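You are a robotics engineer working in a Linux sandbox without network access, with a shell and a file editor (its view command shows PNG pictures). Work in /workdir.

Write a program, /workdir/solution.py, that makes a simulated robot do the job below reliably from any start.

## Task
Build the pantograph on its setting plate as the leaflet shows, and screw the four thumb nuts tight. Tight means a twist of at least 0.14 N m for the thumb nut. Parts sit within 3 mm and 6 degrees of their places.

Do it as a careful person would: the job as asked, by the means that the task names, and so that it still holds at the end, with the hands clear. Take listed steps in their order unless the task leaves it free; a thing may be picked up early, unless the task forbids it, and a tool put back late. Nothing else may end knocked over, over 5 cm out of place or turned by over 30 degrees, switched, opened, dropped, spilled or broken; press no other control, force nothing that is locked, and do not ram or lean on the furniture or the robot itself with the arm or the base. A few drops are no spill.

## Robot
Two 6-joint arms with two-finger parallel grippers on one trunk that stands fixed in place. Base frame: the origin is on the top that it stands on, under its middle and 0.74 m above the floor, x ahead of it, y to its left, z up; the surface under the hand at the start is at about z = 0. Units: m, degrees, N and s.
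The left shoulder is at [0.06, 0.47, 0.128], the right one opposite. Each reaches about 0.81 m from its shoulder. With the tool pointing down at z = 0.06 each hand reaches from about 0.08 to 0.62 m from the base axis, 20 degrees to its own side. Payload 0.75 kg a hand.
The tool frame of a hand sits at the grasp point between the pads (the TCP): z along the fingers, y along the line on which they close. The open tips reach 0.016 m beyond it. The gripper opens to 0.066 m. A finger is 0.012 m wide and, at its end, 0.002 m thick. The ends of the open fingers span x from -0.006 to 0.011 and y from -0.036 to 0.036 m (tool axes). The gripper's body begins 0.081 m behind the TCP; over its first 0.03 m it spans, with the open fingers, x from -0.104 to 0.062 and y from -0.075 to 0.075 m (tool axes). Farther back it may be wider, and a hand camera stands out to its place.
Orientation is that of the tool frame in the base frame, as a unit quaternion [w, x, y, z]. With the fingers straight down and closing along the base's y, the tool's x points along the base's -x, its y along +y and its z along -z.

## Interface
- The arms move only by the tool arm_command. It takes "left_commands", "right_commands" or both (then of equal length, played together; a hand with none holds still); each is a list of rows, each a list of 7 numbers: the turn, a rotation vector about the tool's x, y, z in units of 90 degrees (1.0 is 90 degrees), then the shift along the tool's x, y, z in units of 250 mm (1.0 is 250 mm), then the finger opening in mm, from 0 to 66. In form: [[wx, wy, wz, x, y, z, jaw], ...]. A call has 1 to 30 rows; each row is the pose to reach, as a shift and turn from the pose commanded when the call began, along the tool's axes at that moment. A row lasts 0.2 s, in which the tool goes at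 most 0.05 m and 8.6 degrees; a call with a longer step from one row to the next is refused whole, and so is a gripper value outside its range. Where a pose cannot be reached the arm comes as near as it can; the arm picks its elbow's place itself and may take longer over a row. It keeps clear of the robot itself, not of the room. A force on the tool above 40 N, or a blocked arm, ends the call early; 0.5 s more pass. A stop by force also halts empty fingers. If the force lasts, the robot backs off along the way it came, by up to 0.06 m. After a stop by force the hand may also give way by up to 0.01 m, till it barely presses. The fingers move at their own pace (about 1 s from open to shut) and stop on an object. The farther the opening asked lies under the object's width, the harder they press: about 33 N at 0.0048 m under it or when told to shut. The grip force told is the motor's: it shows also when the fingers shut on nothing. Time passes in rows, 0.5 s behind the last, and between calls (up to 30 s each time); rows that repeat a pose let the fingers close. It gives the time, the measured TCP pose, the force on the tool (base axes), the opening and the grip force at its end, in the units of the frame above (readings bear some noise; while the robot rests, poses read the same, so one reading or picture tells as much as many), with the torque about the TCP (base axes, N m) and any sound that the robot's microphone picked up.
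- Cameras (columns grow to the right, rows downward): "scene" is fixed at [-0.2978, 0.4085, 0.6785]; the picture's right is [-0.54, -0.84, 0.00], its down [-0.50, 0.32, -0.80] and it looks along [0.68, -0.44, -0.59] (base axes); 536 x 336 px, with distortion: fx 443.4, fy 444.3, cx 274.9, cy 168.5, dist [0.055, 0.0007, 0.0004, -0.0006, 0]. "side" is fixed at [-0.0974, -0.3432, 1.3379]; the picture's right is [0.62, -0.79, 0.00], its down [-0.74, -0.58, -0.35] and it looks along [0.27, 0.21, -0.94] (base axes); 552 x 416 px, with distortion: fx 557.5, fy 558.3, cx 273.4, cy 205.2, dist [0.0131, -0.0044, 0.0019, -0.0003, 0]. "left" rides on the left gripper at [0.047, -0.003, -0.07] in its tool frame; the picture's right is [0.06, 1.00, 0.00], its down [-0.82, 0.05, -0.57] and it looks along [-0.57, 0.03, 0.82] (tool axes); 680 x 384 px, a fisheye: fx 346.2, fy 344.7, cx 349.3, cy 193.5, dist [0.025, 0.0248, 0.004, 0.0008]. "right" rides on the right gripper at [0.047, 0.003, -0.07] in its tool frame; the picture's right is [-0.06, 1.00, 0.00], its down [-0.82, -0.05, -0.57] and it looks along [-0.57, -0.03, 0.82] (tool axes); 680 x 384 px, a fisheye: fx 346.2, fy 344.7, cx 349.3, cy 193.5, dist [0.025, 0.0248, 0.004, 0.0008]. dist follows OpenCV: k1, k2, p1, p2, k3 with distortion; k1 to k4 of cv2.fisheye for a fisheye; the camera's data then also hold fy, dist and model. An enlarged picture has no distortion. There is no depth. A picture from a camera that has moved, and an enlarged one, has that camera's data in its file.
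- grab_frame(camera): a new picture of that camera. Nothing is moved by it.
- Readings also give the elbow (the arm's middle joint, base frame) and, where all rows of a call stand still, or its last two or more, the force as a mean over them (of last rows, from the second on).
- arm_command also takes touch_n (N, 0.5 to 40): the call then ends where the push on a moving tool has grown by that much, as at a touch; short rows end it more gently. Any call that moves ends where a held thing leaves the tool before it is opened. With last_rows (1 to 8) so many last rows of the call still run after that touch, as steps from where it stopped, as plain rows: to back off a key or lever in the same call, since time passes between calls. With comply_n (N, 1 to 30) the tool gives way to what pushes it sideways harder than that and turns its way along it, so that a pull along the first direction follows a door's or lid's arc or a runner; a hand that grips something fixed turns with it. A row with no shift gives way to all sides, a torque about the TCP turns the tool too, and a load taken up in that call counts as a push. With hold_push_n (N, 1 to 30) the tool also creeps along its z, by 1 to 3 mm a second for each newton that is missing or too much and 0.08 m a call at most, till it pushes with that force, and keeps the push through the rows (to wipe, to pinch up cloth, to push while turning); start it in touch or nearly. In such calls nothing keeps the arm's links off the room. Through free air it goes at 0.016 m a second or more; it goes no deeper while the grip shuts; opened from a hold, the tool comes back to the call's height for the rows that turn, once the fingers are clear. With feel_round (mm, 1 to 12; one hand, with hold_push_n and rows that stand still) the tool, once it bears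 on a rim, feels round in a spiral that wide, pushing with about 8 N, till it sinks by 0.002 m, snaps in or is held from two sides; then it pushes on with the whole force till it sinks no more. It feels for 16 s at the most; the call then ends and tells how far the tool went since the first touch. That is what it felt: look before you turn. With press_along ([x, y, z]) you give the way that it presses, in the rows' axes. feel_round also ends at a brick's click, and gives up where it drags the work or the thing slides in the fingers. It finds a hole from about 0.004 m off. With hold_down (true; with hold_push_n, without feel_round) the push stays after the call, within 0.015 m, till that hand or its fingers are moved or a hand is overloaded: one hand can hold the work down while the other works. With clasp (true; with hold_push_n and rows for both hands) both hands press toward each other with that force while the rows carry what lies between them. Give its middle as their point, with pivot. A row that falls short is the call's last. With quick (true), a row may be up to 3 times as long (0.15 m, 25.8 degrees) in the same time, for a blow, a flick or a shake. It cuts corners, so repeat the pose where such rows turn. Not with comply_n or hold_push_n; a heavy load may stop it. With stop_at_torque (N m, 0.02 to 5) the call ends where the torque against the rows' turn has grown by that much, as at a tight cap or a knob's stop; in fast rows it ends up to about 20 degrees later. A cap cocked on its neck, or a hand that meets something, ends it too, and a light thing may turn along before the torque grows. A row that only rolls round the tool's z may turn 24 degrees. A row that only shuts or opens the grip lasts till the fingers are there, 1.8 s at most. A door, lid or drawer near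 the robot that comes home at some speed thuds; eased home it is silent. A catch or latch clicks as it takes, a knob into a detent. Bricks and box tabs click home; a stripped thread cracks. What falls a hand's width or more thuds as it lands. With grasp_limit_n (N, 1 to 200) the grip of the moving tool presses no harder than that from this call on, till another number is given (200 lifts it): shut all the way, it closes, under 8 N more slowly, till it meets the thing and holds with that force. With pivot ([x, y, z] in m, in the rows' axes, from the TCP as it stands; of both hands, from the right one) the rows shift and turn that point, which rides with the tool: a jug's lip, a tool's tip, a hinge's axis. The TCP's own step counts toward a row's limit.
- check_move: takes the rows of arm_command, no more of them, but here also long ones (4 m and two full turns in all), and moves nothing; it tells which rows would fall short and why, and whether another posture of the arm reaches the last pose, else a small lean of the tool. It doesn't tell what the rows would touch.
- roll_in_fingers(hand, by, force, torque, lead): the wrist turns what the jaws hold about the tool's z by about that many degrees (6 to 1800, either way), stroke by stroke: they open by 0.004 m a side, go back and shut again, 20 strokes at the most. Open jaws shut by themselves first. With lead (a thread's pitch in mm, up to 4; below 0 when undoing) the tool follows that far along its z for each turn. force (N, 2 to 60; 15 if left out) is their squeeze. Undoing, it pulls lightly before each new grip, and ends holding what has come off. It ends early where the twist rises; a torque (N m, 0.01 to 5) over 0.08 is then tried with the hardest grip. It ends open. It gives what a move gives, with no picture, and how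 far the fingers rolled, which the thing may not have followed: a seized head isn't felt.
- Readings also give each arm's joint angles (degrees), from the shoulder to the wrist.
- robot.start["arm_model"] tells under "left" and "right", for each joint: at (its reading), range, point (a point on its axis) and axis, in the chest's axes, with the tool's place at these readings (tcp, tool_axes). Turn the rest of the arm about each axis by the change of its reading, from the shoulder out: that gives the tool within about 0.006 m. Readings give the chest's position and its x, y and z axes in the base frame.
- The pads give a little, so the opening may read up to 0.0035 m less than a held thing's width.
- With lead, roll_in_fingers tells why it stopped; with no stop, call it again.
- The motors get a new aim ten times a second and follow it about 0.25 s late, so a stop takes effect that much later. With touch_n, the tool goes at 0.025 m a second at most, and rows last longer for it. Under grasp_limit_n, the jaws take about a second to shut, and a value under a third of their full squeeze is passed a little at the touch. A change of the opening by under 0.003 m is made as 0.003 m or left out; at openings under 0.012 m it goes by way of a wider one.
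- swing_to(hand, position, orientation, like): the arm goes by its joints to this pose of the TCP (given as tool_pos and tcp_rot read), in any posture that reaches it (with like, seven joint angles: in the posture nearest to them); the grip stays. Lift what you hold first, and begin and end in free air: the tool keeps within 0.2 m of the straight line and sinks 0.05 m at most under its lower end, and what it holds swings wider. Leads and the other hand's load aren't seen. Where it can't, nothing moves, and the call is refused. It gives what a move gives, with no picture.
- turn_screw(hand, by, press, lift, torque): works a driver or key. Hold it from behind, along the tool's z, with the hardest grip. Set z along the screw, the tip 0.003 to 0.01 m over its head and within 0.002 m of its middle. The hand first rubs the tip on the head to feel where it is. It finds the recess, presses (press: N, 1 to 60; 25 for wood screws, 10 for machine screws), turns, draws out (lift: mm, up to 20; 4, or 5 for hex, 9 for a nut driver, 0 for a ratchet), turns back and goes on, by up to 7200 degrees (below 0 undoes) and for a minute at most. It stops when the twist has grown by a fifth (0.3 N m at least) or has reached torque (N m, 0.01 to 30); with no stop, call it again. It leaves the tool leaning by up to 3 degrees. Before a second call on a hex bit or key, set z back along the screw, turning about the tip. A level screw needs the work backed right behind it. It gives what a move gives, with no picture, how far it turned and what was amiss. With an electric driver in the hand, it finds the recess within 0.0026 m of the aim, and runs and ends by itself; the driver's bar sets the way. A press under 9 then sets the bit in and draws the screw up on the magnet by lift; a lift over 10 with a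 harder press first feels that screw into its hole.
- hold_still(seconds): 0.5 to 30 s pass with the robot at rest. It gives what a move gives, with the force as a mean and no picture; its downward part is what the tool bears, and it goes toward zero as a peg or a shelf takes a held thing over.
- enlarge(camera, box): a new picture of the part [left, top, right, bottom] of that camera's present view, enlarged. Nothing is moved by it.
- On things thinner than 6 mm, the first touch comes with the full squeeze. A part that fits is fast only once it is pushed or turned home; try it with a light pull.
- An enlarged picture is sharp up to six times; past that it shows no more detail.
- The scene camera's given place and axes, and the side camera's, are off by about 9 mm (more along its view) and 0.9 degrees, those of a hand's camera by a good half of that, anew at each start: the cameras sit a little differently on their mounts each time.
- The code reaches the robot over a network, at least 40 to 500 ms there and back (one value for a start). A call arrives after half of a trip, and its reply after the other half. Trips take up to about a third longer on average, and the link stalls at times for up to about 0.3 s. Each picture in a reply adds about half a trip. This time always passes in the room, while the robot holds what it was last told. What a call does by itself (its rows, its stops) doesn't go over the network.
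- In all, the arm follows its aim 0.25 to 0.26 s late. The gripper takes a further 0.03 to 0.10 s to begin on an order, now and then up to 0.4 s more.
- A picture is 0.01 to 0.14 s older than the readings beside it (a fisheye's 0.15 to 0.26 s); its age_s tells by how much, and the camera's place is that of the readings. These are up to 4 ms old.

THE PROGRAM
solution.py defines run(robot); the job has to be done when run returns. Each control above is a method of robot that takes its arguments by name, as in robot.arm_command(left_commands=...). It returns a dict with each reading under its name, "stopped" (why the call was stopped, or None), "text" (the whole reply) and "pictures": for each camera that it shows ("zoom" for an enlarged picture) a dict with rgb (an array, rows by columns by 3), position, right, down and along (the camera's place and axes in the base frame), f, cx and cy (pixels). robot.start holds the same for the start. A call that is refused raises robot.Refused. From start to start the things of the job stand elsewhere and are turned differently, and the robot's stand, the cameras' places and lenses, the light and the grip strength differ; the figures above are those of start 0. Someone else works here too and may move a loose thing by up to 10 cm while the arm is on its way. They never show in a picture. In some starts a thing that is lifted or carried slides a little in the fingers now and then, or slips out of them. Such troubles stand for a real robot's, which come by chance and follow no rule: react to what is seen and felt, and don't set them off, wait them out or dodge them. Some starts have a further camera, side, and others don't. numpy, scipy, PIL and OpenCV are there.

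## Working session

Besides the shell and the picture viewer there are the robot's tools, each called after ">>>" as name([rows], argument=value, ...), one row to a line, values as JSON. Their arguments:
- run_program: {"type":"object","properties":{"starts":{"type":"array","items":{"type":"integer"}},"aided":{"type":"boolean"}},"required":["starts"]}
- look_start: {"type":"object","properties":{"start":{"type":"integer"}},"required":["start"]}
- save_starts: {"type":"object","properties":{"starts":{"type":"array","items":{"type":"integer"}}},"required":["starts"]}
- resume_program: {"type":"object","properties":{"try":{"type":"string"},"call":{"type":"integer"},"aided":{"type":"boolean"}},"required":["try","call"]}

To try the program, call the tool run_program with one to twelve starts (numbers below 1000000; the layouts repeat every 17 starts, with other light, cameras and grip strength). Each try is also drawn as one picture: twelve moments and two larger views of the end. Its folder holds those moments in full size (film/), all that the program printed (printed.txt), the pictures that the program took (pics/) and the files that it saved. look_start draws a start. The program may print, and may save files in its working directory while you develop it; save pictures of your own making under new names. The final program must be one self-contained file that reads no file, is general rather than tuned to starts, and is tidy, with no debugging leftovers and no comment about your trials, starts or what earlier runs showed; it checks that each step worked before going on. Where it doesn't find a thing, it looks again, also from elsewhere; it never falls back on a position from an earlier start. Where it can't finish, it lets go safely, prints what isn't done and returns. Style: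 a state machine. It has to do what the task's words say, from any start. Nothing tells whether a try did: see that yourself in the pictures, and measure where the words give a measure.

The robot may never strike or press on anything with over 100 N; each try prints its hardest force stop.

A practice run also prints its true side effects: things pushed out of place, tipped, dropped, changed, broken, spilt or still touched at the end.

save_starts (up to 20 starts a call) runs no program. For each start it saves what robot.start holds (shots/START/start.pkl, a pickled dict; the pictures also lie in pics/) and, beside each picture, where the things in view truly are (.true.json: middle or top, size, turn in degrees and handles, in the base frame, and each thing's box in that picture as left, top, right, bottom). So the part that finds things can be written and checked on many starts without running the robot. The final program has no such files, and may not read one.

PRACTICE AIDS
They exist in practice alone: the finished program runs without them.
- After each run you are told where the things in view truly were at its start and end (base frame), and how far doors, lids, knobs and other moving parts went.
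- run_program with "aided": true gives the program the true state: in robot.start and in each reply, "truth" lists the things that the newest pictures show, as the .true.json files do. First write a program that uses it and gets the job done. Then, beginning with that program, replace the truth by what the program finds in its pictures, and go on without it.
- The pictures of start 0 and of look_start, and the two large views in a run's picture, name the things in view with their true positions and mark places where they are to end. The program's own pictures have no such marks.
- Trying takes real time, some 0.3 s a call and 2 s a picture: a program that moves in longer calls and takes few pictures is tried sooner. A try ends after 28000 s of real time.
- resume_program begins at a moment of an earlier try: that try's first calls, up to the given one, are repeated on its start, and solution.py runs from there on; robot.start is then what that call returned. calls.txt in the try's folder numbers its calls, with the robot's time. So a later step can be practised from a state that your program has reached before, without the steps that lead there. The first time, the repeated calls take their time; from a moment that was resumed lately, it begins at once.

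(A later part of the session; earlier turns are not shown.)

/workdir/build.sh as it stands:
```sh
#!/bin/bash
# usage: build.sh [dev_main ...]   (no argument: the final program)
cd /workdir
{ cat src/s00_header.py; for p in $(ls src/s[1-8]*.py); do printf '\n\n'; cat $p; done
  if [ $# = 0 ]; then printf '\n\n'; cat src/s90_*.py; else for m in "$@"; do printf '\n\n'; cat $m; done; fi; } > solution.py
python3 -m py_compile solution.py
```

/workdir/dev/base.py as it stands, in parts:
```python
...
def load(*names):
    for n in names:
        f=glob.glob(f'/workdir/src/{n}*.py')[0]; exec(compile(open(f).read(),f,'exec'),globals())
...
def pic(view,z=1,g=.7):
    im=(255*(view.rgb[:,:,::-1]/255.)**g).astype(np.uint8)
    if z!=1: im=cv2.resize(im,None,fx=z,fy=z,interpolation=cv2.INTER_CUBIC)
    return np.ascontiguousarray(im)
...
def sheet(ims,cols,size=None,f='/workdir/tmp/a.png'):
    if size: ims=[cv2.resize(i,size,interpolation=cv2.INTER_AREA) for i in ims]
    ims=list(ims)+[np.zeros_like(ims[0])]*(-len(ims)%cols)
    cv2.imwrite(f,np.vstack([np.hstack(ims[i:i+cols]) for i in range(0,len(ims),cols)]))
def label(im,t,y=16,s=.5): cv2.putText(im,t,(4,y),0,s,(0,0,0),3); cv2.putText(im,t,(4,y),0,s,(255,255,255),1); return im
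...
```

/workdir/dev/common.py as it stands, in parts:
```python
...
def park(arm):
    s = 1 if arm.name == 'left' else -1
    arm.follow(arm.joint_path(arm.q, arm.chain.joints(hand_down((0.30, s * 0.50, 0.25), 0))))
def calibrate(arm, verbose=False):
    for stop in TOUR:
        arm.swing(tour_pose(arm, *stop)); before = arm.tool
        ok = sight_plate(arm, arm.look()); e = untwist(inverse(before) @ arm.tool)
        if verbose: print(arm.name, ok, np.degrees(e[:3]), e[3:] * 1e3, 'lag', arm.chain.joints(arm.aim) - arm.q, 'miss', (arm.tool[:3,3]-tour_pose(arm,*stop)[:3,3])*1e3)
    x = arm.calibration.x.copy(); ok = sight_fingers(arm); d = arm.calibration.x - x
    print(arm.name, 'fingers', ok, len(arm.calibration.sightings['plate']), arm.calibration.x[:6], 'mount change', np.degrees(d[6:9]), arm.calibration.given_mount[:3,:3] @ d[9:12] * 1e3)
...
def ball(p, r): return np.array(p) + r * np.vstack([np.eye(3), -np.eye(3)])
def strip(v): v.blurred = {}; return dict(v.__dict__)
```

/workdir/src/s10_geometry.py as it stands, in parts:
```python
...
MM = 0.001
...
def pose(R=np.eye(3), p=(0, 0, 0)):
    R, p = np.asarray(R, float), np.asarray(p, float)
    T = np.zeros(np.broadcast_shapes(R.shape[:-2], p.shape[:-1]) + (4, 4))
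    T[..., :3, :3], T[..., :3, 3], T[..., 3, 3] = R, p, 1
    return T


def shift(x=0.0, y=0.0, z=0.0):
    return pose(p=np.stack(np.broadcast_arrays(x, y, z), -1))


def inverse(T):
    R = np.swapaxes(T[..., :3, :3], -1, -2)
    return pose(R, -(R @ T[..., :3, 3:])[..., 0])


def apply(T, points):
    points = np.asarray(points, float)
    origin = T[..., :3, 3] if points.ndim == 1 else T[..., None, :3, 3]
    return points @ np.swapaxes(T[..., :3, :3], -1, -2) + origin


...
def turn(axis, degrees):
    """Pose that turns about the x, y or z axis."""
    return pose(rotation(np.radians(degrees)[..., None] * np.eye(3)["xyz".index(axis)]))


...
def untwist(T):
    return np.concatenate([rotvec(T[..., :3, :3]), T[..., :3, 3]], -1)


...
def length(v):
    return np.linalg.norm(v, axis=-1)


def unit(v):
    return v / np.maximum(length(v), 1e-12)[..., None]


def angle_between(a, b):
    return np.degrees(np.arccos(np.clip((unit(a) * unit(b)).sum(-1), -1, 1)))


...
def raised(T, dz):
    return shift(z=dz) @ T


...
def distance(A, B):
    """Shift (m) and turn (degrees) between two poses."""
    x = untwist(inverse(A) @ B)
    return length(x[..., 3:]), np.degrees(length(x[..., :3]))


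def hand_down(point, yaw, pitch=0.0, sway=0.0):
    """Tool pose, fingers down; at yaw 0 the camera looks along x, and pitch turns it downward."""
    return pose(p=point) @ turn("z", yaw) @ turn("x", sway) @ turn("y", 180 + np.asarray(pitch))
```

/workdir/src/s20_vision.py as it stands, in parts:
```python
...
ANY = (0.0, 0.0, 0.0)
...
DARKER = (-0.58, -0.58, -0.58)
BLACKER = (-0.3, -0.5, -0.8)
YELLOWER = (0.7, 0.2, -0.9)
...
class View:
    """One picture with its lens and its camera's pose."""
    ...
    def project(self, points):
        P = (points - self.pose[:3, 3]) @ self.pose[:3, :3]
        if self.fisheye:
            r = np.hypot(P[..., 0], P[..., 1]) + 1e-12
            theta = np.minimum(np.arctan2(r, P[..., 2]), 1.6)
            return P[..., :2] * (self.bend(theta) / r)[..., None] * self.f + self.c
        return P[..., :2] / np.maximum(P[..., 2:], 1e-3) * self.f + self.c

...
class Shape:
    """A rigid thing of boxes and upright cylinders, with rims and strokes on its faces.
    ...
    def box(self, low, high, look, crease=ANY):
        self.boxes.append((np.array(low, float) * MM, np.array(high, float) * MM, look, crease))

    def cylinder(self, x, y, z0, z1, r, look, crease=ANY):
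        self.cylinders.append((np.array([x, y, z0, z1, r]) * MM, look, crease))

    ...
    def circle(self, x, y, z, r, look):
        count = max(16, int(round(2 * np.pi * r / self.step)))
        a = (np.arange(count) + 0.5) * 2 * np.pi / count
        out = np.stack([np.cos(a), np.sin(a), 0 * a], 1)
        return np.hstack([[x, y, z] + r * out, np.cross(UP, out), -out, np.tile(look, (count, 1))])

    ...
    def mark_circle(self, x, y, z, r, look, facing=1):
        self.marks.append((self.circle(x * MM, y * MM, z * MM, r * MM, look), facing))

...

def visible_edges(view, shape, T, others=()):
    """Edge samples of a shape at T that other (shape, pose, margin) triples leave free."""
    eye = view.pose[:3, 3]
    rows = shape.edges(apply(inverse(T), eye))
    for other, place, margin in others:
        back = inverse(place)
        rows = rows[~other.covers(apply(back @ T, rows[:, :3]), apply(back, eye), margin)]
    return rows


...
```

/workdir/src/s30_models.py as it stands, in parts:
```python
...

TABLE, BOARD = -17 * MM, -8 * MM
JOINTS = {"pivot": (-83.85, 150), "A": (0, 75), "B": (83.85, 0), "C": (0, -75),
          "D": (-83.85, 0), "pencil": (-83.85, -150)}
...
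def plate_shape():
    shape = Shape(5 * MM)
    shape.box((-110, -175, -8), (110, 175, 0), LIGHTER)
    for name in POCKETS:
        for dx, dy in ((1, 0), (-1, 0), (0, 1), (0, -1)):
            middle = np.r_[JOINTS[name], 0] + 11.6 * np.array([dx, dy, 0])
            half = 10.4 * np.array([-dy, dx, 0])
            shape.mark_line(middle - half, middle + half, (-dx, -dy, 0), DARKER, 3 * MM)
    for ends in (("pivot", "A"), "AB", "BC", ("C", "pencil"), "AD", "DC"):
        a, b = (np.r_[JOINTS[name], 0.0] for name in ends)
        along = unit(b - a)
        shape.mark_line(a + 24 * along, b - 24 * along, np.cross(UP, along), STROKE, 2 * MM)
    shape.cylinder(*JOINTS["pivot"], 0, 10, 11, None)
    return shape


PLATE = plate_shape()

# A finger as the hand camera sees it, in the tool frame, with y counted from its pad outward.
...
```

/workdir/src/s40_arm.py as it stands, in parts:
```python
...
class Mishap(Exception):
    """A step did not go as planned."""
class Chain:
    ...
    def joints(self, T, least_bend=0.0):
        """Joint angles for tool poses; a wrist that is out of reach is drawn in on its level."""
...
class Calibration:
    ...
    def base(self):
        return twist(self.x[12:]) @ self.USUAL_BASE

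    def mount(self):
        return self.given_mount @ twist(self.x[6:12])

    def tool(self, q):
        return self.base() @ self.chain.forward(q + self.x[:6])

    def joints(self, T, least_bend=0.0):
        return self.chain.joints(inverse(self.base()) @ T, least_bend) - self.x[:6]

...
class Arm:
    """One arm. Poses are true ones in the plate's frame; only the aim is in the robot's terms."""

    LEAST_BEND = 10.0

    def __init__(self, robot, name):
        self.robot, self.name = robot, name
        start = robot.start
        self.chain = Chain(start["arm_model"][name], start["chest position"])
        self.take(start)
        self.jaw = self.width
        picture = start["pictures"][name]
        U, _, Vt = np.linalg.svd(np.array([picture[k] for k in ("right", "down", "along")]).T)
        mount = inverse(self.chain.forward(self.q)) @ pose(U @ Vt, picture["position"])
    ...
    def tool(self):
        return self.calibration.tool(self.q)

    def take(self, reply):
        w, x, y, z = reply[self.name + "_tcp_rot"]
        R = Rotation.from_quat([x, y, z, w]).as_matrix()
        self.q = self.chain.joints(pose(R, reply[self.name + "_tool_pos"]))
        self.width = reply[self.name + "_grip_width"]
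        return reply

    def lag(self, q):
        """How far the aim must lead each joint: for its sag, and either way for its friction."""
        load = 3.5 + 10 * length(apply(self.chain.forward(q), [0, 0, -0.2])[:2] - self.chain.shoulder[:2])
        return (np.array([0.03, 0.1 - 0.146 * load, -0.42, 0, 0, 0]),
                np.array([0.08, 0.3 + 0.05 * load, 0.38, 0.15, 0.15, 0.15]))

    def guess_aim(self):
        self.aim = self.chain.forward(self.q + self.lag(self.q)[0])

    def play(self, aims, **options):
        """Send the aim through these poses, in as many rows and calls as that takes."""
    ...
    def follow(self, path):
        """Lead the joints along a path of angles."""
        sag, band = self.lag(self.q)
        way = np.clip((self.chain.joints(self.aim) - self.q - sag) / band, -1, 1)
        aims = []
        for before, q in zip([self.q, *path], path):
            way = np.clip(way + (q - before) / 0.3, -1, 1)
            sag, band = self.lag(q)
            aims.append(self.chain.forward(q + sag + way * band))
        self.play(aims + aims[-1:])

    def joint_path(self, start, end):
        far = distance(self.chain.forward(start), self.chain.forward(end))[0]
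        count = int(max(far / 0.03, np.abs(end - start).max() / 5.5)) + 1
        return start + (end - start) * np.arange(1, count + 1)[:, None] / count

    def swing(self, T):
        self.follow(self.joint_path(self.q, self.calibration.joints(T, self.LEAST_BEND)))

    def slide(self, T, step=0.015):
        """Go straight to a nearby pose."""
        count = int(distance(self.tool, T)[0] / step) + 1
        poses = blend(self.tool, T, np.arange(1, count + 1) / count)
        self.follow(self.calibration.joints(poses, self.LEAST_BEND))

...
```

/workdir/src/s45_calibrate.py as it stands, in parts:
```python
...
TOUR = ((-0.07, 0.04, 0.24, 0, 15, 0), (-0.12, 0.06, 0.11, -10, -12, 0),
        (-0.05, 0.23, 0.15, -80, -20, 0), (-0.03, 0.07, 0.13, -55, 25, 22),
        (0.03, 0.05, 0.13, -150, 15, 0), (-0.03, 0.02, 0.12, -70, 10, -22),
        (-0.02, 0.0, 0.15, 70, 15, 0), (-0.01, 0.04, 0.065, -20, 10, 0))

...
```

View /workdir/tmp/a.png

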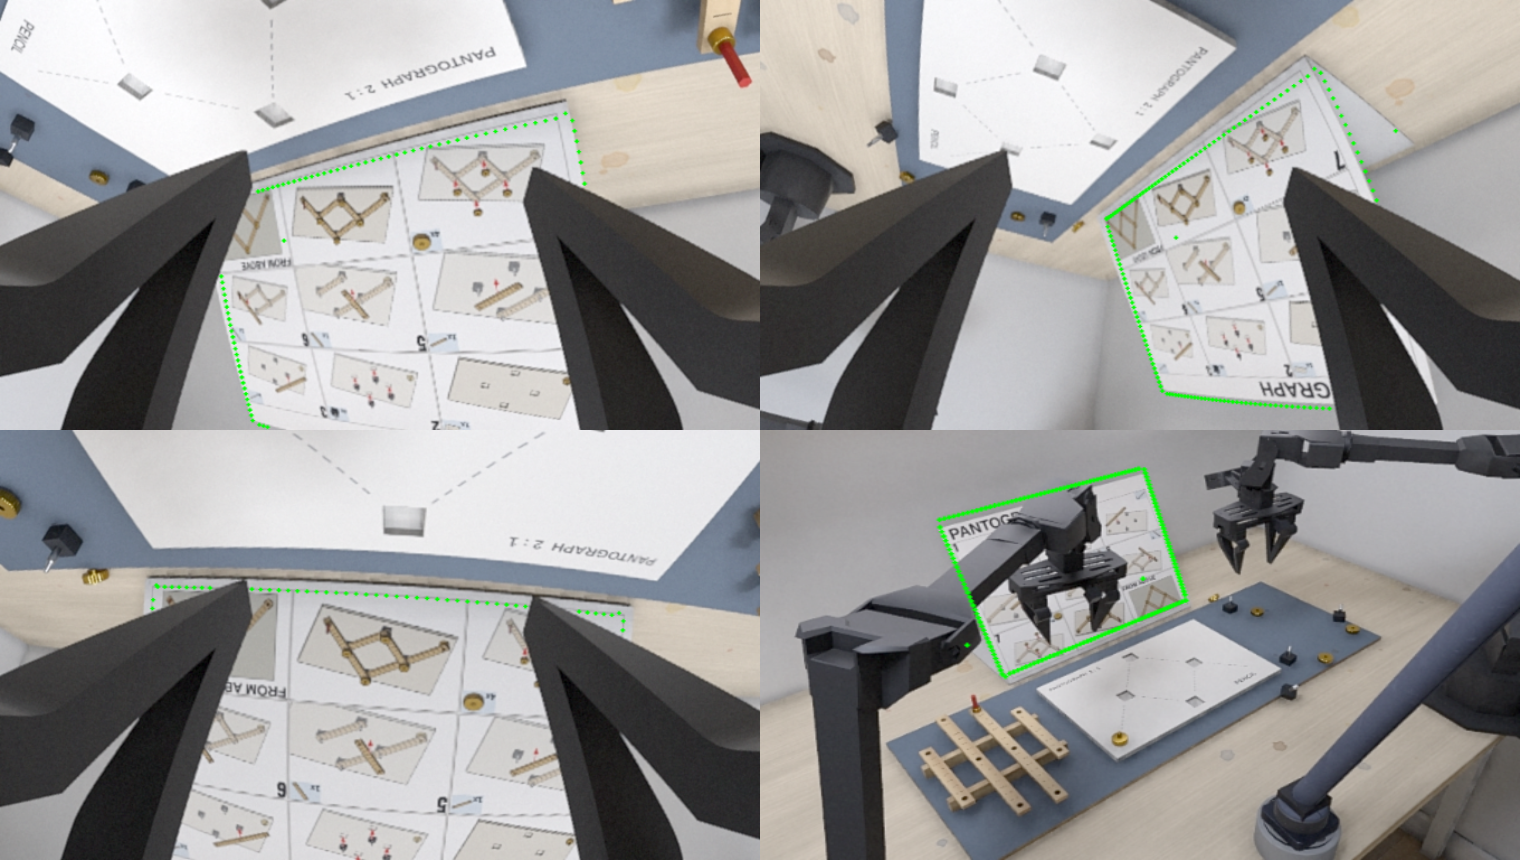

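```bash
cd /workdir
python3 - <<'E'
s=open('src/s30_models.py').read()
s=s.replace("TABLE, BOARD = -17 * MM, -8 * MM","TABLE, BOARD = -19 * MM, -10 * MM")
s=s.replace("(-110, -175, -8)","(-110, -175, -10)").replace("11.6 * np.array","11.5 * np.array")
s=s.replace('''    shape.cylinder(*JOINTS["pivot"], 0, 10, 11, None)
''','''    shape.cylinder(*JOINTS["pivot"], 0, 10, 12, None)
    shape.cylinder(*JOINTS["pivot"], 10, 22, 3.5, None)
''')
s=s.replace('''PLATE = plate_shape()
''','''def board_shape():
    shape = Shape(5 * MM)
    shape.box((-150, -410, -19), (150, 410, -10), None, None)
    for x in (-40, 40):
        shape.box((x - 7, 215, -10), (x + 7, 400, 12), None, None)
    return shape


def post_shape():
    shape = Shape(1.5 * MM)
    shape.box((-11, -11, 0), (11, 11, 16), BLACKER)
    shape.cylinder(0, 0, 16, 27.7, 3.5, BLACKER, None)
    shape.cylinder(0, 0, 27.7, 37, 2.8, ANY, None)
    return shape


def nut_shape():
    shape = Shape(1.5 * MM)
    shape.cylinder(0, 0, 3.2, 11.2, 12.15, YELLOWER)
    shape.cylinder(0, 0, 0, 3.2, 5.5, YELLOWER)
    shape.mark_circle(0, 0, 11.2, 2.92, DARKER)
    shape.mark_circle(0, 0, 0, 2.92, DARKER, facing=-1)
    return shape


PLATE, BOARD_AND_RAILS = plate_shape(), board_shape()
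''')
s+='''

def hand_points(opening):
    """Points on the fingers, the gripper's body and its camera, in the tool frame."""
    points = []
    for back in (0, 6, 12, 20, 30, 42, 55, 75):
        thick = min(2 + 0.43 * back, 24) if back < 50 else 38
        for x in np.linspace(-1.7 - 0.35 * back, 8.3 + 0.2 * back, 3):
            points += [(x, side * (opening / MM / 2 + y), 16 - back) for side in (-1, 1) for y in (0, thick)]
    for z in (-81, -115):
        points += [(x, y, z) for x in (-40, 0, 30) for y in (-75, -40, 0, 40, 75)]
        points += [(x, y, z) for x in (-104, -75, 62) for y in (-40, 0, 40)]
    points += [(x, y, z) for x, z in ((35, -64), (66, -68)) for y in (-22, 22)]
    return np.array(points) * MM
'''
open('src/s30_models.py','w').write(s)
s=open('src/s20_vision.py').read()
s=s.replace('''

def visible_edges''','''
    def gap(self, points):
        """How far points lie outside this shape (below zero: inside)."""
        gaps = [np.maximum(low - points, points - high) for low, high, _, _ in self.boxes]
        for (x, y, z0, z1, r), _, _ in self.cylinders:
            gaps.append(np.stack([length(points[..., :2] - [x, y]) - r,
                                  np.maximum(z0 - points[..., 2], points[..., 2] - z1)], -1))
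        return np.min([length(np.maximum(d, 0)) + np.minimum(d.max(-1), 0) for d in gaps], 0)


def visible_edges''',1)
open('src/s20_vision.py','w').write(s)
s=open('src/s40_arm.py').read()
s=s.replace('''    LEAST_BEND = 10.0
''','''    LEAST_BEND = 10.0
    LIMITS = np.array([(-150, 150), (-170, -12), (11, 160), (-120, 120), (14, 121), (-168, 168)])
''')
s=s.replace('''        self.play(aims + aims[-1:])
''','''        self.play(aims + aims[-1:])
        if np.abs(self.chain.joints(self.aim)[:3] - self.q[:3] - sag[:3]).max() > 1.8:
            self.guess_aim()
''')
s=s.replace('''    def lag(self, q):''','''    def strain(self, T):
        """A cost for holding tool poses that grows toward the joints' limits; inf beyond them."""
        q = self.calibration.joints(T)
        spare = np.minimum(q - self.LIMITS[:, 0], self.LIMITS[:, 1] - q)
        cost = (np.clip(1 - spare / [10, 5, 16, 50, 12, 30], 0, 1) ** 2).sum(-1)
        return np.where(spare.min(-1) < 0, np.inf, cost + 0.2 * (q[..., 5] / 168) ** 2)

    def joints_for(self, T):
        """Joint angles for a tool pose, or for the nearest one that the arm can take."""
        q = self.calibration.joints(T, self.LEAST_BEND)
        return np.clip(q, self.LIMITS[:, 0] - 2, self.LIMITS[:, 1] + 2)

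    def lag(self, q):''')
s=s.replace("self.calibration.joints(T, self.LEAST_BEND)))","self.joints_for(T)))").replace("self.follow(self.calibration.joints(poses, self.LEAST_BEND))","self.follow(self.joints_for(poses))")
s=s.replace("0.3 + 0.05 * load, 0.38,","0.22 + 0.05 * load, 0.3,")
open('src/s40_arm.py','w').write(s)
s=open('src/s45_calibrate.py').read()
s=s.replace("(-0.03, 0.07, 0.13, -55, 25, 22)","(-0.04, 0.09, 0.13, -55, 10, 22)").replace("(-0.03, 0.02, 0.12, -70, 10, -22)","(-0.03, 0.04, 0.12, -70, 0, -22)").replace("(-0.02, 0.0, 0.15, 70, 15, 0)","(-0.03, 0.02, 0.14, 70, 15, 0)").replace("(0.03, 0.05, 0.13, -150, 15, 0)","(0.02, 0.07, 0.13, -150, 15, 0)")
open('src/s45_calibrate.py','w').write(s)
E
cat > src/s60_space.py <<'E'
# ---------------------------------------------------------------- free space

def robot_shape():
    """The robot's pole and the feet of its arms, in the base frame."""
    shape = Shape(1.0)
    shape.cylinder(0, 0, 0, 800, 60, None)
    for y in (-470, 470):
        shape.cylinder(60, y, 0, 25, 100, None)
        shape.cylinder(60, y, 0, 170, 65, None)
    return shape


def leaflet_slab(half_width):
    """The leaning leaflet with its foot, in a frame that leans with it."""
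    shape = Shape(1.0)
    shape.box((-12, -half_width, -30), (80, half_width, 300), None)
    return shape


def clearance(points, obstacles):
    """Least gap between each set of points and the table or the (shape, pose) obstacles."""
    gap = points[..., 2].min(-1) - TABLE
    for shape, T in obstacles:
        gap = np.minimum(gap, shape.gap(apply(inverse(T), points.reshape(-1, 3))).reshape(points.shape[:-1]).min(-1))
    return gap


def travel(arm, T, obstacles, load=np.zeros((0, 3)), height=0.1):
    """Take the tool up, across by its joints and down to T, on a way that clears everything."""
    points = np.vstack([hand_points(arm.width), load])
    end = arm.joints_for(T)
    ends = clearance(apply(np.array([arm.tool, T]), points), obstacles)
    ways = [[end]]
    for level in (height, height + 0.05):
        up, over = (arm.joints_for(raised(P, max(level - P[2, 3], 0))) for P in (arm.tool, T))
        ways += [[up, over, end]]
        ways += [[up, (up + over) / 2 + draw * np.array([0, -1, 1.2, 0, -0.2, 0]), over, end] for draw in (10, 22)]
    for way in ways:
        path = np.vstack([arm.joint_path(a, b) for a, b in zip([arm.q, *way], way)])
        tools = arm.calibration.tool(path)
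        gaps = clearance(apply(tools, points), obstacles)
        away = np.minimum(ends[0] + 0.3 * length(tools[:, :3, 3] - arm.tool[:3, 3]),
                          ends[1] + 0.3 * length(tools[:, :3, 3] - T[:3, 3]))
        if (gaps > np.minimum(0.03, away - 0.006)).all():
            return arm.follow(path)
    raise Mishap(f"no free way for the {arm.name} arm")


def viewpoints(arm, point, far, obstacles):
    """Tool poses from which the hand camera sees a point ahead of the fingers, with their costs."""
    yaw, pitch = (a.ravel() for a in np.meshgrid(np.arange(-180, 180, 20), (-30, -15, 0, 15)))
    T = hand_down(np.zeros(3), yaw, pitch)
    sight = arm.calibration.mount()[:3, 3] + far * np.array([-0.31, 0, 0.95])
    T[:, :3, 3] = point - apply(T, sight)
    cost = arm.strain(T) + (pitch / 40) ** 2
    free = np.isfinite(cost) & (clearance(apply(T, hand_points(arm.width)), obstacles) > 0.02)
    return T[free], cost[free] + length(arm.calibration.joints(T[free]) - arm.q) / 200
E
cat > dev/m4.py <<'E'
import json, glob
def run(robot):
    t0=time.time(); arms = {n: Arm(robot, n) for n in ('left', 'right')}; log = []
    def look(a, tag, pts=None):
        v = Arm.look(a, pts); d = strip(v); d['rgb'] = cv2.imencode('.png', v.rgb)[1]; d['hidden'] = None
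        log.append(dict(tag=tag, arm=a.name, q=a.q.copy(), width=a.width, view=d, truth=robot.last)); return v
    class Rec:
        start = robot.start; last = None
        def __getattr__(s, n):
            def f(**k):
                r = getattr(real, n)(**k); s.last = r.get('truth'); return r
            return f
    real, robot = robot, Rec()
    for a in arms.values(): a.robot = robot; a.look = (lambda pts=None, a=a: look(a, 'cal', pts)); park(a)
    c = [t for t in real.start['truth'] if t['name'] == 'setting plate'][0]
    def layout(n):
        things=[]
        for f in glob.glob(f'/workdir/shots/{n}/pics/*.true.json'):
            for t in json.load(open(f))['things']:
                if not any(u['name']==t['name'] and u['centre']==t['centre'] for u in things): things.append(t)
        return things
    things = [th for th in map(layout, range(17)) if any(t['centre'] == c['centre'] for t in th)][0]
    W = inverse(shift(*c['centre'][:2], .019) @ turn('z', c['yaw'] + 90))
    lf = apply(W, [t for t in things if 'leaf' in t['name']][0]['centre'])
    obst = [(PLATE, np.eye(4)), (BOARD_AND_RAILS, np.eye(4)), (robot_shape(), W), (leaflet_slab(215), shift(lf[0] - .08, lf[1], TABLE) @ turn('y', 27))]
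    tall = Shape(1.); tall.box((-150, 220, 0), (150, 400, 55), None); obst.append((tall, np.eye(4)))
    a = arms['left']; calibrate(a)
    for x, y, z, yaw, pitch in ((0, .30, .20, -90, 20), (0, .33, .17, 0, 20), (0, .27, .17, 90, 20)):
        travel(a, hand_down((x, y, z), yaw, pitch), obst); look(a, 'bars')
    park(a)
    a = arms['right']; calibrate(a)
    for x, y, z, yaw, pitch in ((-.11, -.06, .20, 0, 22), (-.12, -.30, .22, 0, 22), (.07, -.32, .20, 0, 15), (-.17, -.27, .2, 150, -5)):
        travel(a, hand_down((x, y, z), yaw, pitch), obst); look(a, 'survey')
    parts = [t for t in things if 'post' in t['name'] or 'nut' in t['name']]
    for t in parts: obst.append((post_shape(), pose(p=apply(W, t['centre']) - [0, 0, .019])))
    for i, t in enumerate(parts):
        p = apply(W, t['centre']); first = None
        for k in range(2):
            Ts, cost = viewpoints(a, p, .19 if k == 0 else .15, obst)
            d = unit((Ts @ a.calibration.mount())[:, :3, 3] - p)
            if k: cost = cost + np.maximum(35 - angle_between(d, first), 0) / 8
            if not len(Ts): print('no view', t); break
            j = cost.argmin(); first = d[j]
            try: travel(a, Ts[j], obst)
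            except Mishap as e: print(e, t); continue
            miss = distance(a.tool, Ts[j])
            if miss[0] > .008: print('miss', miss, a.q, p)
            if k == 0:
                look(a, f'wide {i}')
                seen = [u for u in robot.last or [] if u['name'] == t['name']]
                if seen and not any(length(np.array(u['centre']) - t['centre']) < .004 for u in seen): print('moved?', t['name'], t['centre'], [u['centre'] for u in seen])
            look(a, f"part {i} {t['name'][-4:].strip()} {t['tilt']}", ball(p, .035))
    pickle.dump(dict(log=log, things=things, W=W, cal={n: a.calibration.__dict__ | {'chain': None} for n, a in arms.items()}), open('log.pkl', 'wb')); print(time.time()-t0)
    for n, a in arms.items(): print(n, untwist(inverse(W) @ a.calibration.base())[3:] * 1e3)
E
./build.sh dev/common.py dev/m4.py
```

```text
(no output)
```

>>> run_program(starts=[34,52,70], aided=true)

```text
start 34: the program crashed; ended at 0 s after 1 calls; force stops 0; side effects: none; picture: runs/010_start34/film.png
truly, at the start (base frame, m): long bar middle [0.328, 0.284, 0.035], turned 7.0 degrees; short bar middle [0.339, 0.19, 0.035], turned 7.0 degrees; pencil bar middle [0.321, 0.235, 0.043], turned 7.0 degrees; short bar middle [0.322, 0.332, 0.035], turned 7.0 degrees; joint post middle [0.221, -0.201, 0.024], turned -130.0 degrees; joint post middle [0.497, -0.295, 0.028], turned 8.0 degrees; joint post middle [0.353, -0.448, 0.028], turned 46.0 degrees; joint post middle [0.298, -0.264, 0.028], turned -164.0 degrees; thumb nut middle [0.306, -0.433, 0.015], turned -64.0 degrees; thumb nut middle [0.264, -0.321, 0.015], turned -24.0 degrees; thumb nut middle [0.455, -0.33, 0.015], turned 84.0 degrees; thumb nut middle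 [0.554, -0.3, 0.011], turned 155.0 degrees; setting plate middle [0.366, -0.044, 0.026], turned -83.0 degrees; pantograph board middle [0.366, -0.044, 0.016], turned -83.0 degrees; pantograph leaflet middle [0.631, -0.028, 0.133], turned -83.0 degrees
truly, at the end (base frame, m): long bar middle [0.328, 0.284, 0.035], turned 7.0 degrees; short bar middle [0.339, 0.19, 0.035], turned 7.0 degrees; pencil bar middle [0.321, 0.235, 0.043], turned 7.0 degrees; short bar middle [0.322, 0.332, 0.035], turned 7.0 degrees; joint post middle [0.221, -0.201, 0.024], turned -130.0 degrees; joint post middle [0.497, -0.295, 0.028], turned 8.0 degrees; joint post middle [0.353, -0.448, 0.028], turned 46.0 degrees; joint post middle [0.298, -0.264, 0.028], turned -164.0 degrees; thumb nut middle [0.306, -0.433, 0.015], turned -64.0 degrees; thumb nut middle [0.264, -0.321, 0.015], turned -24.0 degrees; thumb nut middle [0.455, -0.33, 0.015], turned 84.0 degrees; thumb nut middle [0.554, -0.3, 0.011], turned 155.0 degrees; setting plate middle [0.366, -0.044, 0.026], turned -83.0 degrees; pantograph board middle [0.366, -0.044, 0.016], turned -83.0 degrees; pantograph leaflet middle [0.631, -0.028, 0.133], turned -83.0 degrees
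Traceback (most recent call last):
  File "solution.py", line 886, in run
    for a in arms.values(): a.robot = robot; a.look = (lambda pts=None, a=a: look(a, 'cal', pts)); park(a)
                                                                                                   ~~~~^^^
  File "solution.py", line 854, in park
    arm.follow(arm.joint_path(arm.q, arm.chain.joints(hand_down((0.30, s * 0.50, 0.25), 0))))
    ~~~~~~~~~~^^^^^^^^^^^^^^^^^^^^^^^^^^^^^^^^^^^^^^^^^^^^^^^^^^^^^^^^^^^^^^^^^^^^^^^^^^^^^^^
  File "solution.py", line 703, in follow
    self.play(aims + aims[-1:])
    ~~~~~~~~~^^^^^^^^^^^^^^^^^^
  File "solution.py", line 688, in play
    reply = self.take(self.robot.arm_command(**{self.name + "_commands": rows.tolist()}, **options))
                      ~~~~~~~~~~~~~~~~~~~~~~^^^^^^^^^^^^^^^^^^^^^^^^^^^^^^^^^^^^^^^^^^^^^^^^^^^^^^^
  File "solution.py", line 883, in f
    r = getattr(real, n)(**k); s.last = r.get('truth'); return r
Refused: 66.10000000000001 is not a number from 0 to 66

start 52: the program ran to its end; ended at 238 s after 113 calls; force stops 0; side effects: none; picture: runs/010_start52/film.png
truly, at the start (base frame, m): long bar middle [0.371, 0.296, 0.035], turned -4.0 degrees; short bar middle [0.365, 0.201, 0.035], turned -4.0 degrees; pencil bar middle [0.356, 0.249, 0.043], turned -4.0 degrees; short bar middle [0.374, 0.344, 0.035], turned -4.0 degrees; joint post middle [0.331, -0.354, 0.028], turned 119.0 degrees; joint post middle [0.401, -0.478, 0.011], turned 156.0 degrees; joint post middle [0.261, -0.251, 0.028], turned -21.0 degrees; joint post middle [0.38, -0.384, 0.028], turned -125.0 degrees; thumb nut middle [0.17, -0.375, 0.01], turned 27.0 degrees; thumb nut middle [0.19, -0.284, 0.015], turned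 45.0 degrees; thumb nut middle [0.469, -0.392, 0.015], turned 122.0 degrees; thumb nut middle [0.448, -0.344, 0.015], turned -59.0 degrees; setting plate middle [0.35, -0.034, 0.026], turned -94.0 degrees; pantograph board middle [0.35, -0.034, 0.016], turned -94.0 degrees; pantograph leaflet middle [0.625, -0.135, 0.133], turned -94.0 degrees
truly, at the end (base frame, m): long bar middle [0.371, 0.296, 0.035], turned -4.0 degrees; short bar middle [0.365, 0.201, 0.035], turned -4.0 degrees; pencil bar middle [0.356, 0.249, 0.043], turned -4.0 degrees; short bar middle [0.374, 0.344, 0.035], turned -4.0 degrees; joint post middle [0.331, -0.354, 0.028], turned 119.0 degrees; joint post middle [0.401, -0.478, 0.011], turned 156.0 degrees; joint post middle [0.261, -0.251, 0.028], turned -21.0 degrees; joint post middle [0.38, -0.384, 0.028], turned -125.0 degrees; thumb nut middle [0.17, -0.375, 0.01], turned 27.0 degrees; thumb nut middle [0.19, -0.284, 0.015], turned 45.0 degrees; thumb nut middle [0.469, -0.392, 0.015], turned 122.0 degrees; thumb nut middle [0.448, -0.344, 0.015], turned -59.0 degrees; pantograph leaflet middle [0.625, -0.135, 0.133], turned -94.0 degrees; setting plate middle [0.35, -0.034, 0.026], turned -94.0 degrees; pantograph board middle [0.35, -0.034, 0.016], turned -94.0 degrees
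left fingers True 8 [ 0.19  0.41 -0.64  3.14  0.97  2.69] mount change [-0.01  0.5  -0.7 ] [ 0.1  -0.8  -0.13]
right fingers True 8 [-0.05 -0.14  0.07  2.4   0.28  0.97] mount change [-0.    0.06 -0.09] [-0.08 -0.29  0.43]
150.81298422813416
left [-9.62  2.02 -0.46]
right [ 7.26 -0.35 -0.15]

start 70: the program ran to its end; ended at 205 s after 112 calls; force stops 0; side effects: none; picture: runs/010_start70/film.png
truly, at the start (base frame, m): long bar middle [0.349, 0.346, 0.035], turned -2.0 degrees; short bar middle [0.346, 0.251, 0.035], turned -2.0 degrees; pencil bar middle [0.335, 0.298, 0.043], turned -2.0 degrees; short bar middle [0.351, 0.394, 0.035], turned -2.0 degrees; joint post middle [0.278, -0.371, 0.028], turned 96.0 degrees; joint post middle [0.359, -0.35, 0.028], turned 23.0 degrees; joint post middle [0.408, -0.246, 0.028], turned 132.0 degrees; joint post middle [0.162, -0.367, 0.024], turned 135.0 degrees; thumb nut middle [0.088, -0.244, 0.006], turned -154.0 degrees; thumb nut middle [0.282, -0.324, 0.015], turned -160.0 degrees; thumb nut middle [0.464, -0.313, 0.015], turned -111.0 degrees; thumb nut middle [0.341, -0.264, 0.015], turned -47.0 degrees; setting plate middle [0.338, 0.016, 0.026], turned -92.0 degrees; pantograph board middle [0.338, 0.016, 0.016], turned -92.0 degrees; pantograph leaflet middle [0.618, 0.018, 0.133], turned -92.0 degrees
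truly, at the end (base frame, m): long bar middle [0.349, 0.346, 0.035], turned -2.0 degrees; short bar middle [0.346, 0.251, 0.035], turned -2.0 degrees; pencil bar middle [0.335, 0.298, 0.043], turned -2.0 degrees; short bar middle [0.351, 0.394, 0.035], turned -2.0 degrees; joint post middle [0.278, -0.371, 0.028], turned 96.0 degrees; joint post middle [0.359, -0.35, 0.028], turned 23.0 degrees; joint post middle [0.408, -0.246, 0.028], turned 132.0 degrees; joint post middle [0.162, -0.367, 0.024], turned 135.0 degrees; thumb nut middle [0.088, -0.244, 0.006], turned -154.0 degrees; thumb nut middle [0.282, -0.324, 0.015], turned -160.0 degrees; thumb nut middle [0.464, -0.313, 0.015], turned -111.0 degrees; thumb nut middle [0.341, -0.264, 0.015], turned -47.0 degrees; setting plate middle [0.338, 0.016, 0.026], turned -92.0 degrees; pantograph board middle [0.338, 0.016, 0.016], turned -92.0 degrees; pantograph leaflet middle [0.618, 0.018, 0.133], turned -92.0 degrees
left fingers True 8 [-0.02  0.29 -0.19  0.82  2.18 -2.19] mount change [ 0.   -0.07  0.12] [-0.01  0.02 -0.23]
right fingers True 8 [-0.01 -0.08  0.32  1.43 -0.13 -0.89] mount change [ 0.01 -0.41  0.58] [-0.13  0.59  0.26]
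the right arm stopped: stopped in row 9 (right hand): the arm was blocked (upper arm on something outside); the commanded pose is now the measured one {'name': 'joint post', 'centre': [0.162, -0.367, 0.024], 'size': [0.022, 0.022, 0.038], 'yaw': 135.0, 'tilt': 33, 'foot_top_z': [-0.001, 0.048], 'box': [432, 296, 447, 311]}
134.9938931465149
left [ 4.7   0.16 -0.9 ]
right [ 4.81 -0.27 -0.29]
```

```bash
cd /workdir/dev; python3 - <<'E'
from base import *
d=pickle.load(open('../runs/010_start70/log.pkl','rb'))
for l in d['log'][-14:]: print(l['tag'],l['q'])
print(open('../runs/010_start70/calls.txt').read()[-1100:])
ims=[cv2.imread(f'../shots/{n}/pics/000_side.png') for n in(0,1,2,3,4,5,6,7,8,9,10,11) if os.path.exists(f'../shots/{n}/pics/000_side.png')]
sheet(ims[:6],3,(520,392))
E
ls ../runs/010_start70/film
```

```text
part 2 post 0 [ 32.26 -73.09  99.49   0.7   48.86  -7.01]
part 3 post 33 [  33.88 -103.13  130.9     7.75   74.28 -147.39]
wide 4 [  83.53  -97.96  121.2    -1.63   66.18 -134.1 ]
part 4 nut 0 [  83.53  -97.96  121.2    -1.63   66.18 -134.1 ]
part 4 nut 0 [ 68.95 -98.93 131.18  16.42  52.86 -79.63]
wide 5 [ 33.53 -91.37 113.52  -1.55  67.46 -63.99]
part 5 nut 0 [ 33.53 -91.37 113.52  -1.55  67.46 -63.99]
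part 5 nut 0 [ 42.54 -97.04 127.67 -15.35  48.34  52.94]
wide 6 [ 22.09 -62.47  77.18  -1.11  74.91  44.05]
part 6 nut 0 [ 22.09 -62.47  77.18  -1.11  74.91  44.05]
part 6 nut 0 [ 16.61 -66.13  92.02  11.52  53.25 -48.08]
wide 7 [ 36.1  -76.75  96.7   -1.19  69.42 -42.04]
part 7 nut 0 [ 36.1  -76.75  96.7   -1.19  69.42 -42.04]
part 7 nut 0 [ 43.32 -81.13 111.42 -14.98  49.13  53.5 ]
mmand
63 124.2 s grab_frame
64 128.2 s arm_command
65 132.1 s arm_command
66 135.0 s arm_command
67 135.2 s grab_frame
68 138.6 s arm_command
69 138.8 s grab_frame
70 139.1 s enlarge
71 143.3 s arm_command
72 144.2 s arm_command
73 144.4 s enlarge
74 146.6 s arm_command
75 146.8 s grab_frame
76 147.1 s enlarge
77 151.1 s arm_command
78 152.4 s arm_command
79 152.6 s enlarge
80 154.8 s arm_command
81 155.0 s grab_frame
82 155.3 s enlarge
83 159.4 s arm_command
84 159.6 s enlarge
85 162.2 s arm_command
86 166.1 s arm_command
87 168.8 s arm_command
88 169.0 s enlarge
89 172.0 s arm_command
90 172.2 s grab_frame
91 172.5 s enlarge
92 176.5 s arm_command
93 178.6 s arm_command
94 178.8 s enlarge
95 181.4 s arm_command
96 181.6 s grab_frame
97 181.9 s enlarge
98 185.9 s arm_command
99 188.0 s arm_command
100 188.2 s enlarge
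101 191.2 s arm_command
102 191.4 s grab_frame
103 191.7 s enlarge
104 195.8 s arm_command
105 196.9 s arm_command
106 197.1 s enlarge
107 199.1 s arm_command
108 199.3 s grab_frame
109 199.6 s enlarge
110 203.6 s arm_command
111 204.9 s arm_command
112 205.1 s enlarge

00_0s.png
01_18s.png
02_33s.png
03_51s.png
04_66s.png
05_83s.png
06_97s.png
07_116s.png
08_132s.png
09_155s.png
10_176s.png
11_205s.png
```

View /workdir/tmp/a.png

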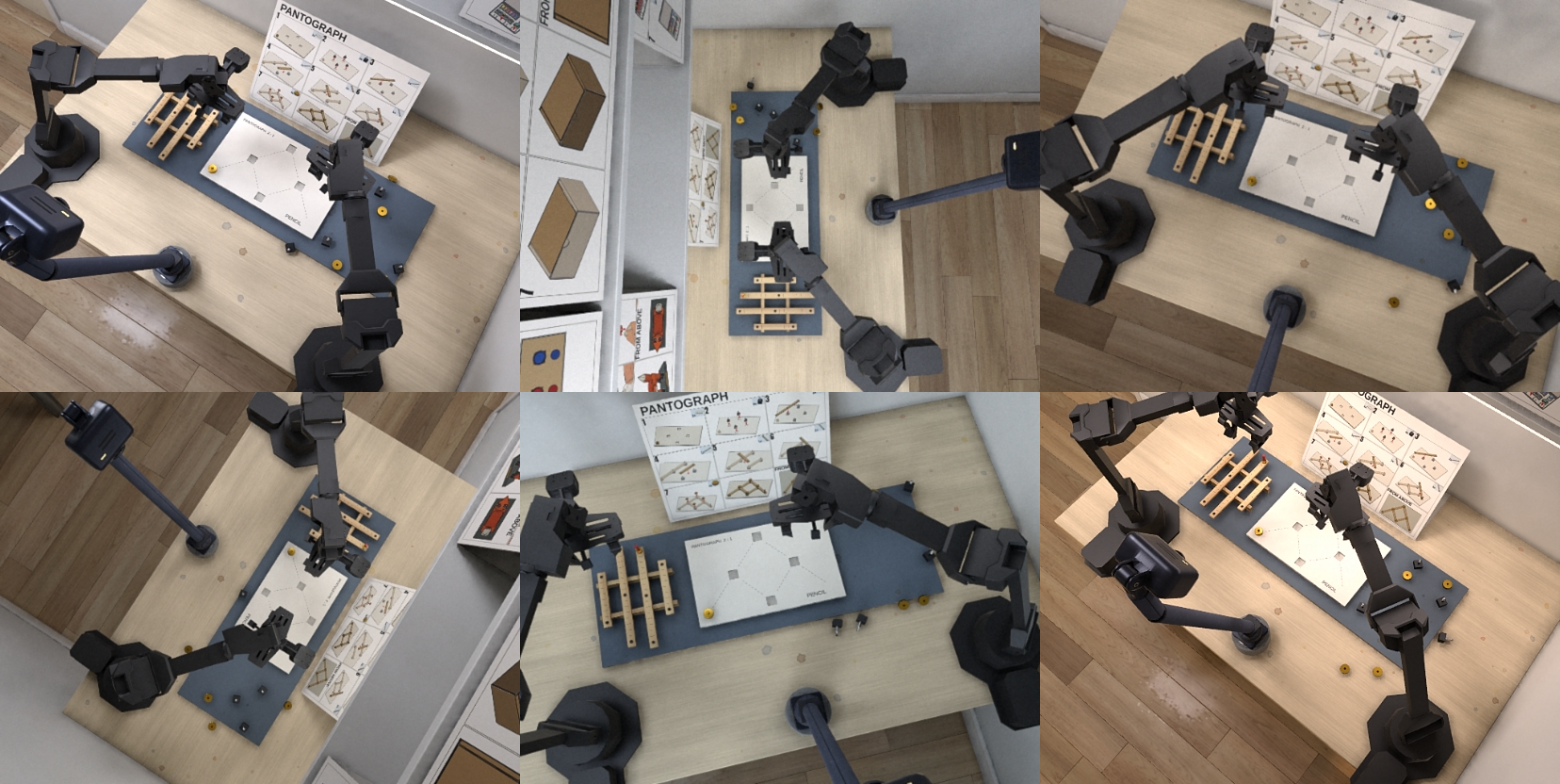

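```bash
cd /workdir/dev; python3 - <<'E'
from base import *
ims=[]
for f in sorted(glob.glob('../shots/*/start.pkl'),key=lambda f:int(f.split('/')[2])):
    s=pickle.load(open(f,'rb'))
    for k in('side',):
        if k not in s['pictures']: continue
        d=s['pictures'][k]; v=View(d,pose(np.array([d['right'],d['down'],d['along']]).T,d['position'])); im=pic(v,g=.9)
        for y in(-.66,.66):
            uv=v.project(np.array([[x,y,0] for x in np.linspace(-.1,.75,25)]))
            for p in uv: cv2.circle(im,tuple(int(a) for a in p),2,(0,0,255),-1)
        uv=v.project(np.array([[.75,y,0] for y in np.linspace(-.66,.66,25)]))
        for p in uv: cv2.circle(im,tuple(int(a) for a in p),2,(255,0,0),-1)
        ims.append(label(im,f.split('/')[2],30,1))
print(len(ims)); sheet(ims[:20],5,(330,250))
E
```

```text
27
```

View /workdir/tmp/a.png

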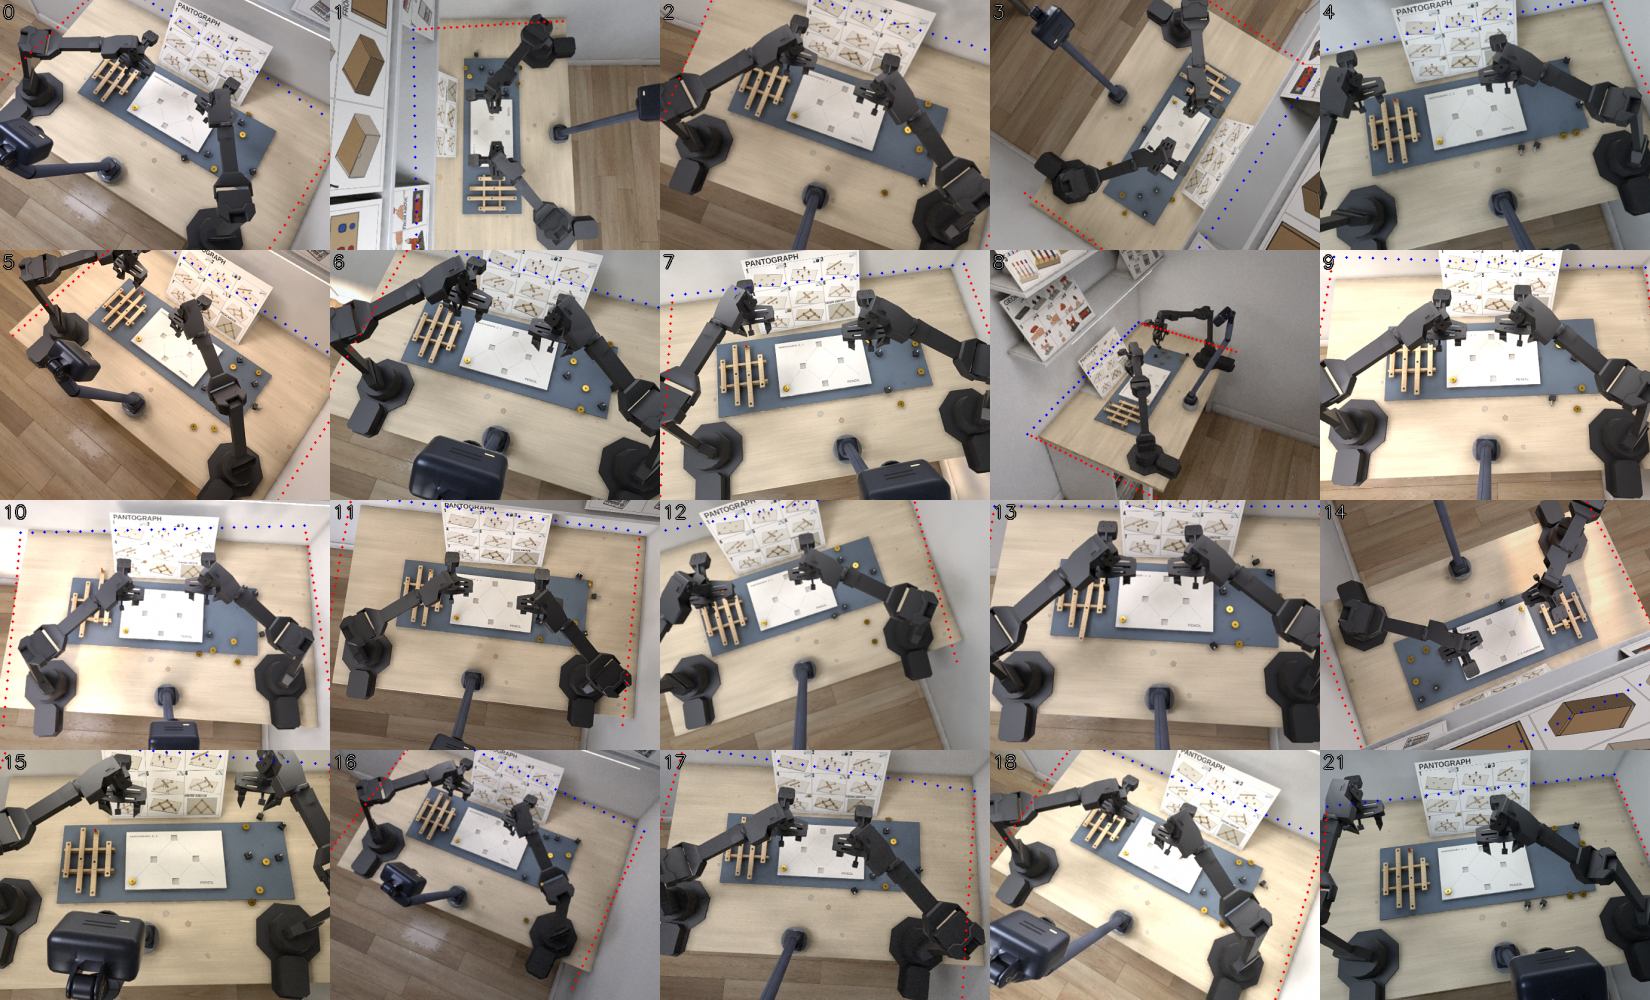

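```bash
cd /workdir/dev; python3 - <<'E'
from base import *
ims=[]
for f in sorted(glob.glob('../shots/*/start.pkl'),key=lambda f:int(f.split('/')[2]))[:22]:
    s=pickle.load(open(f,'rb'))
    d=s['pictures']['side']; v=View(d,pose(np.array([d['right'],d['down'],d['along']]).T,d['position']))
    X,Y=np.meshgrid(np.linspace(.8,-.15,380),np.linspace(-.45,-.8,140),indexing='ij'); uv=v.project(np.stack([X,Y,0*X],-1)).astype(np.float32)
    im=cv2.remap(pic(v,g=1),uv[...,0],uv[...,1],cv2.INTER_LINEAR)
    for y,c in((-.6,(0,255,0)),(-.65,(0,0,255)),(-.7,(255,0,0))): im[::6,int((-.45-y)/.35*139)]=c
    ims.append(label(im,f.split('/')[2],20,.7))
sheet(ims,11)
E
```

```text
(no output)
```

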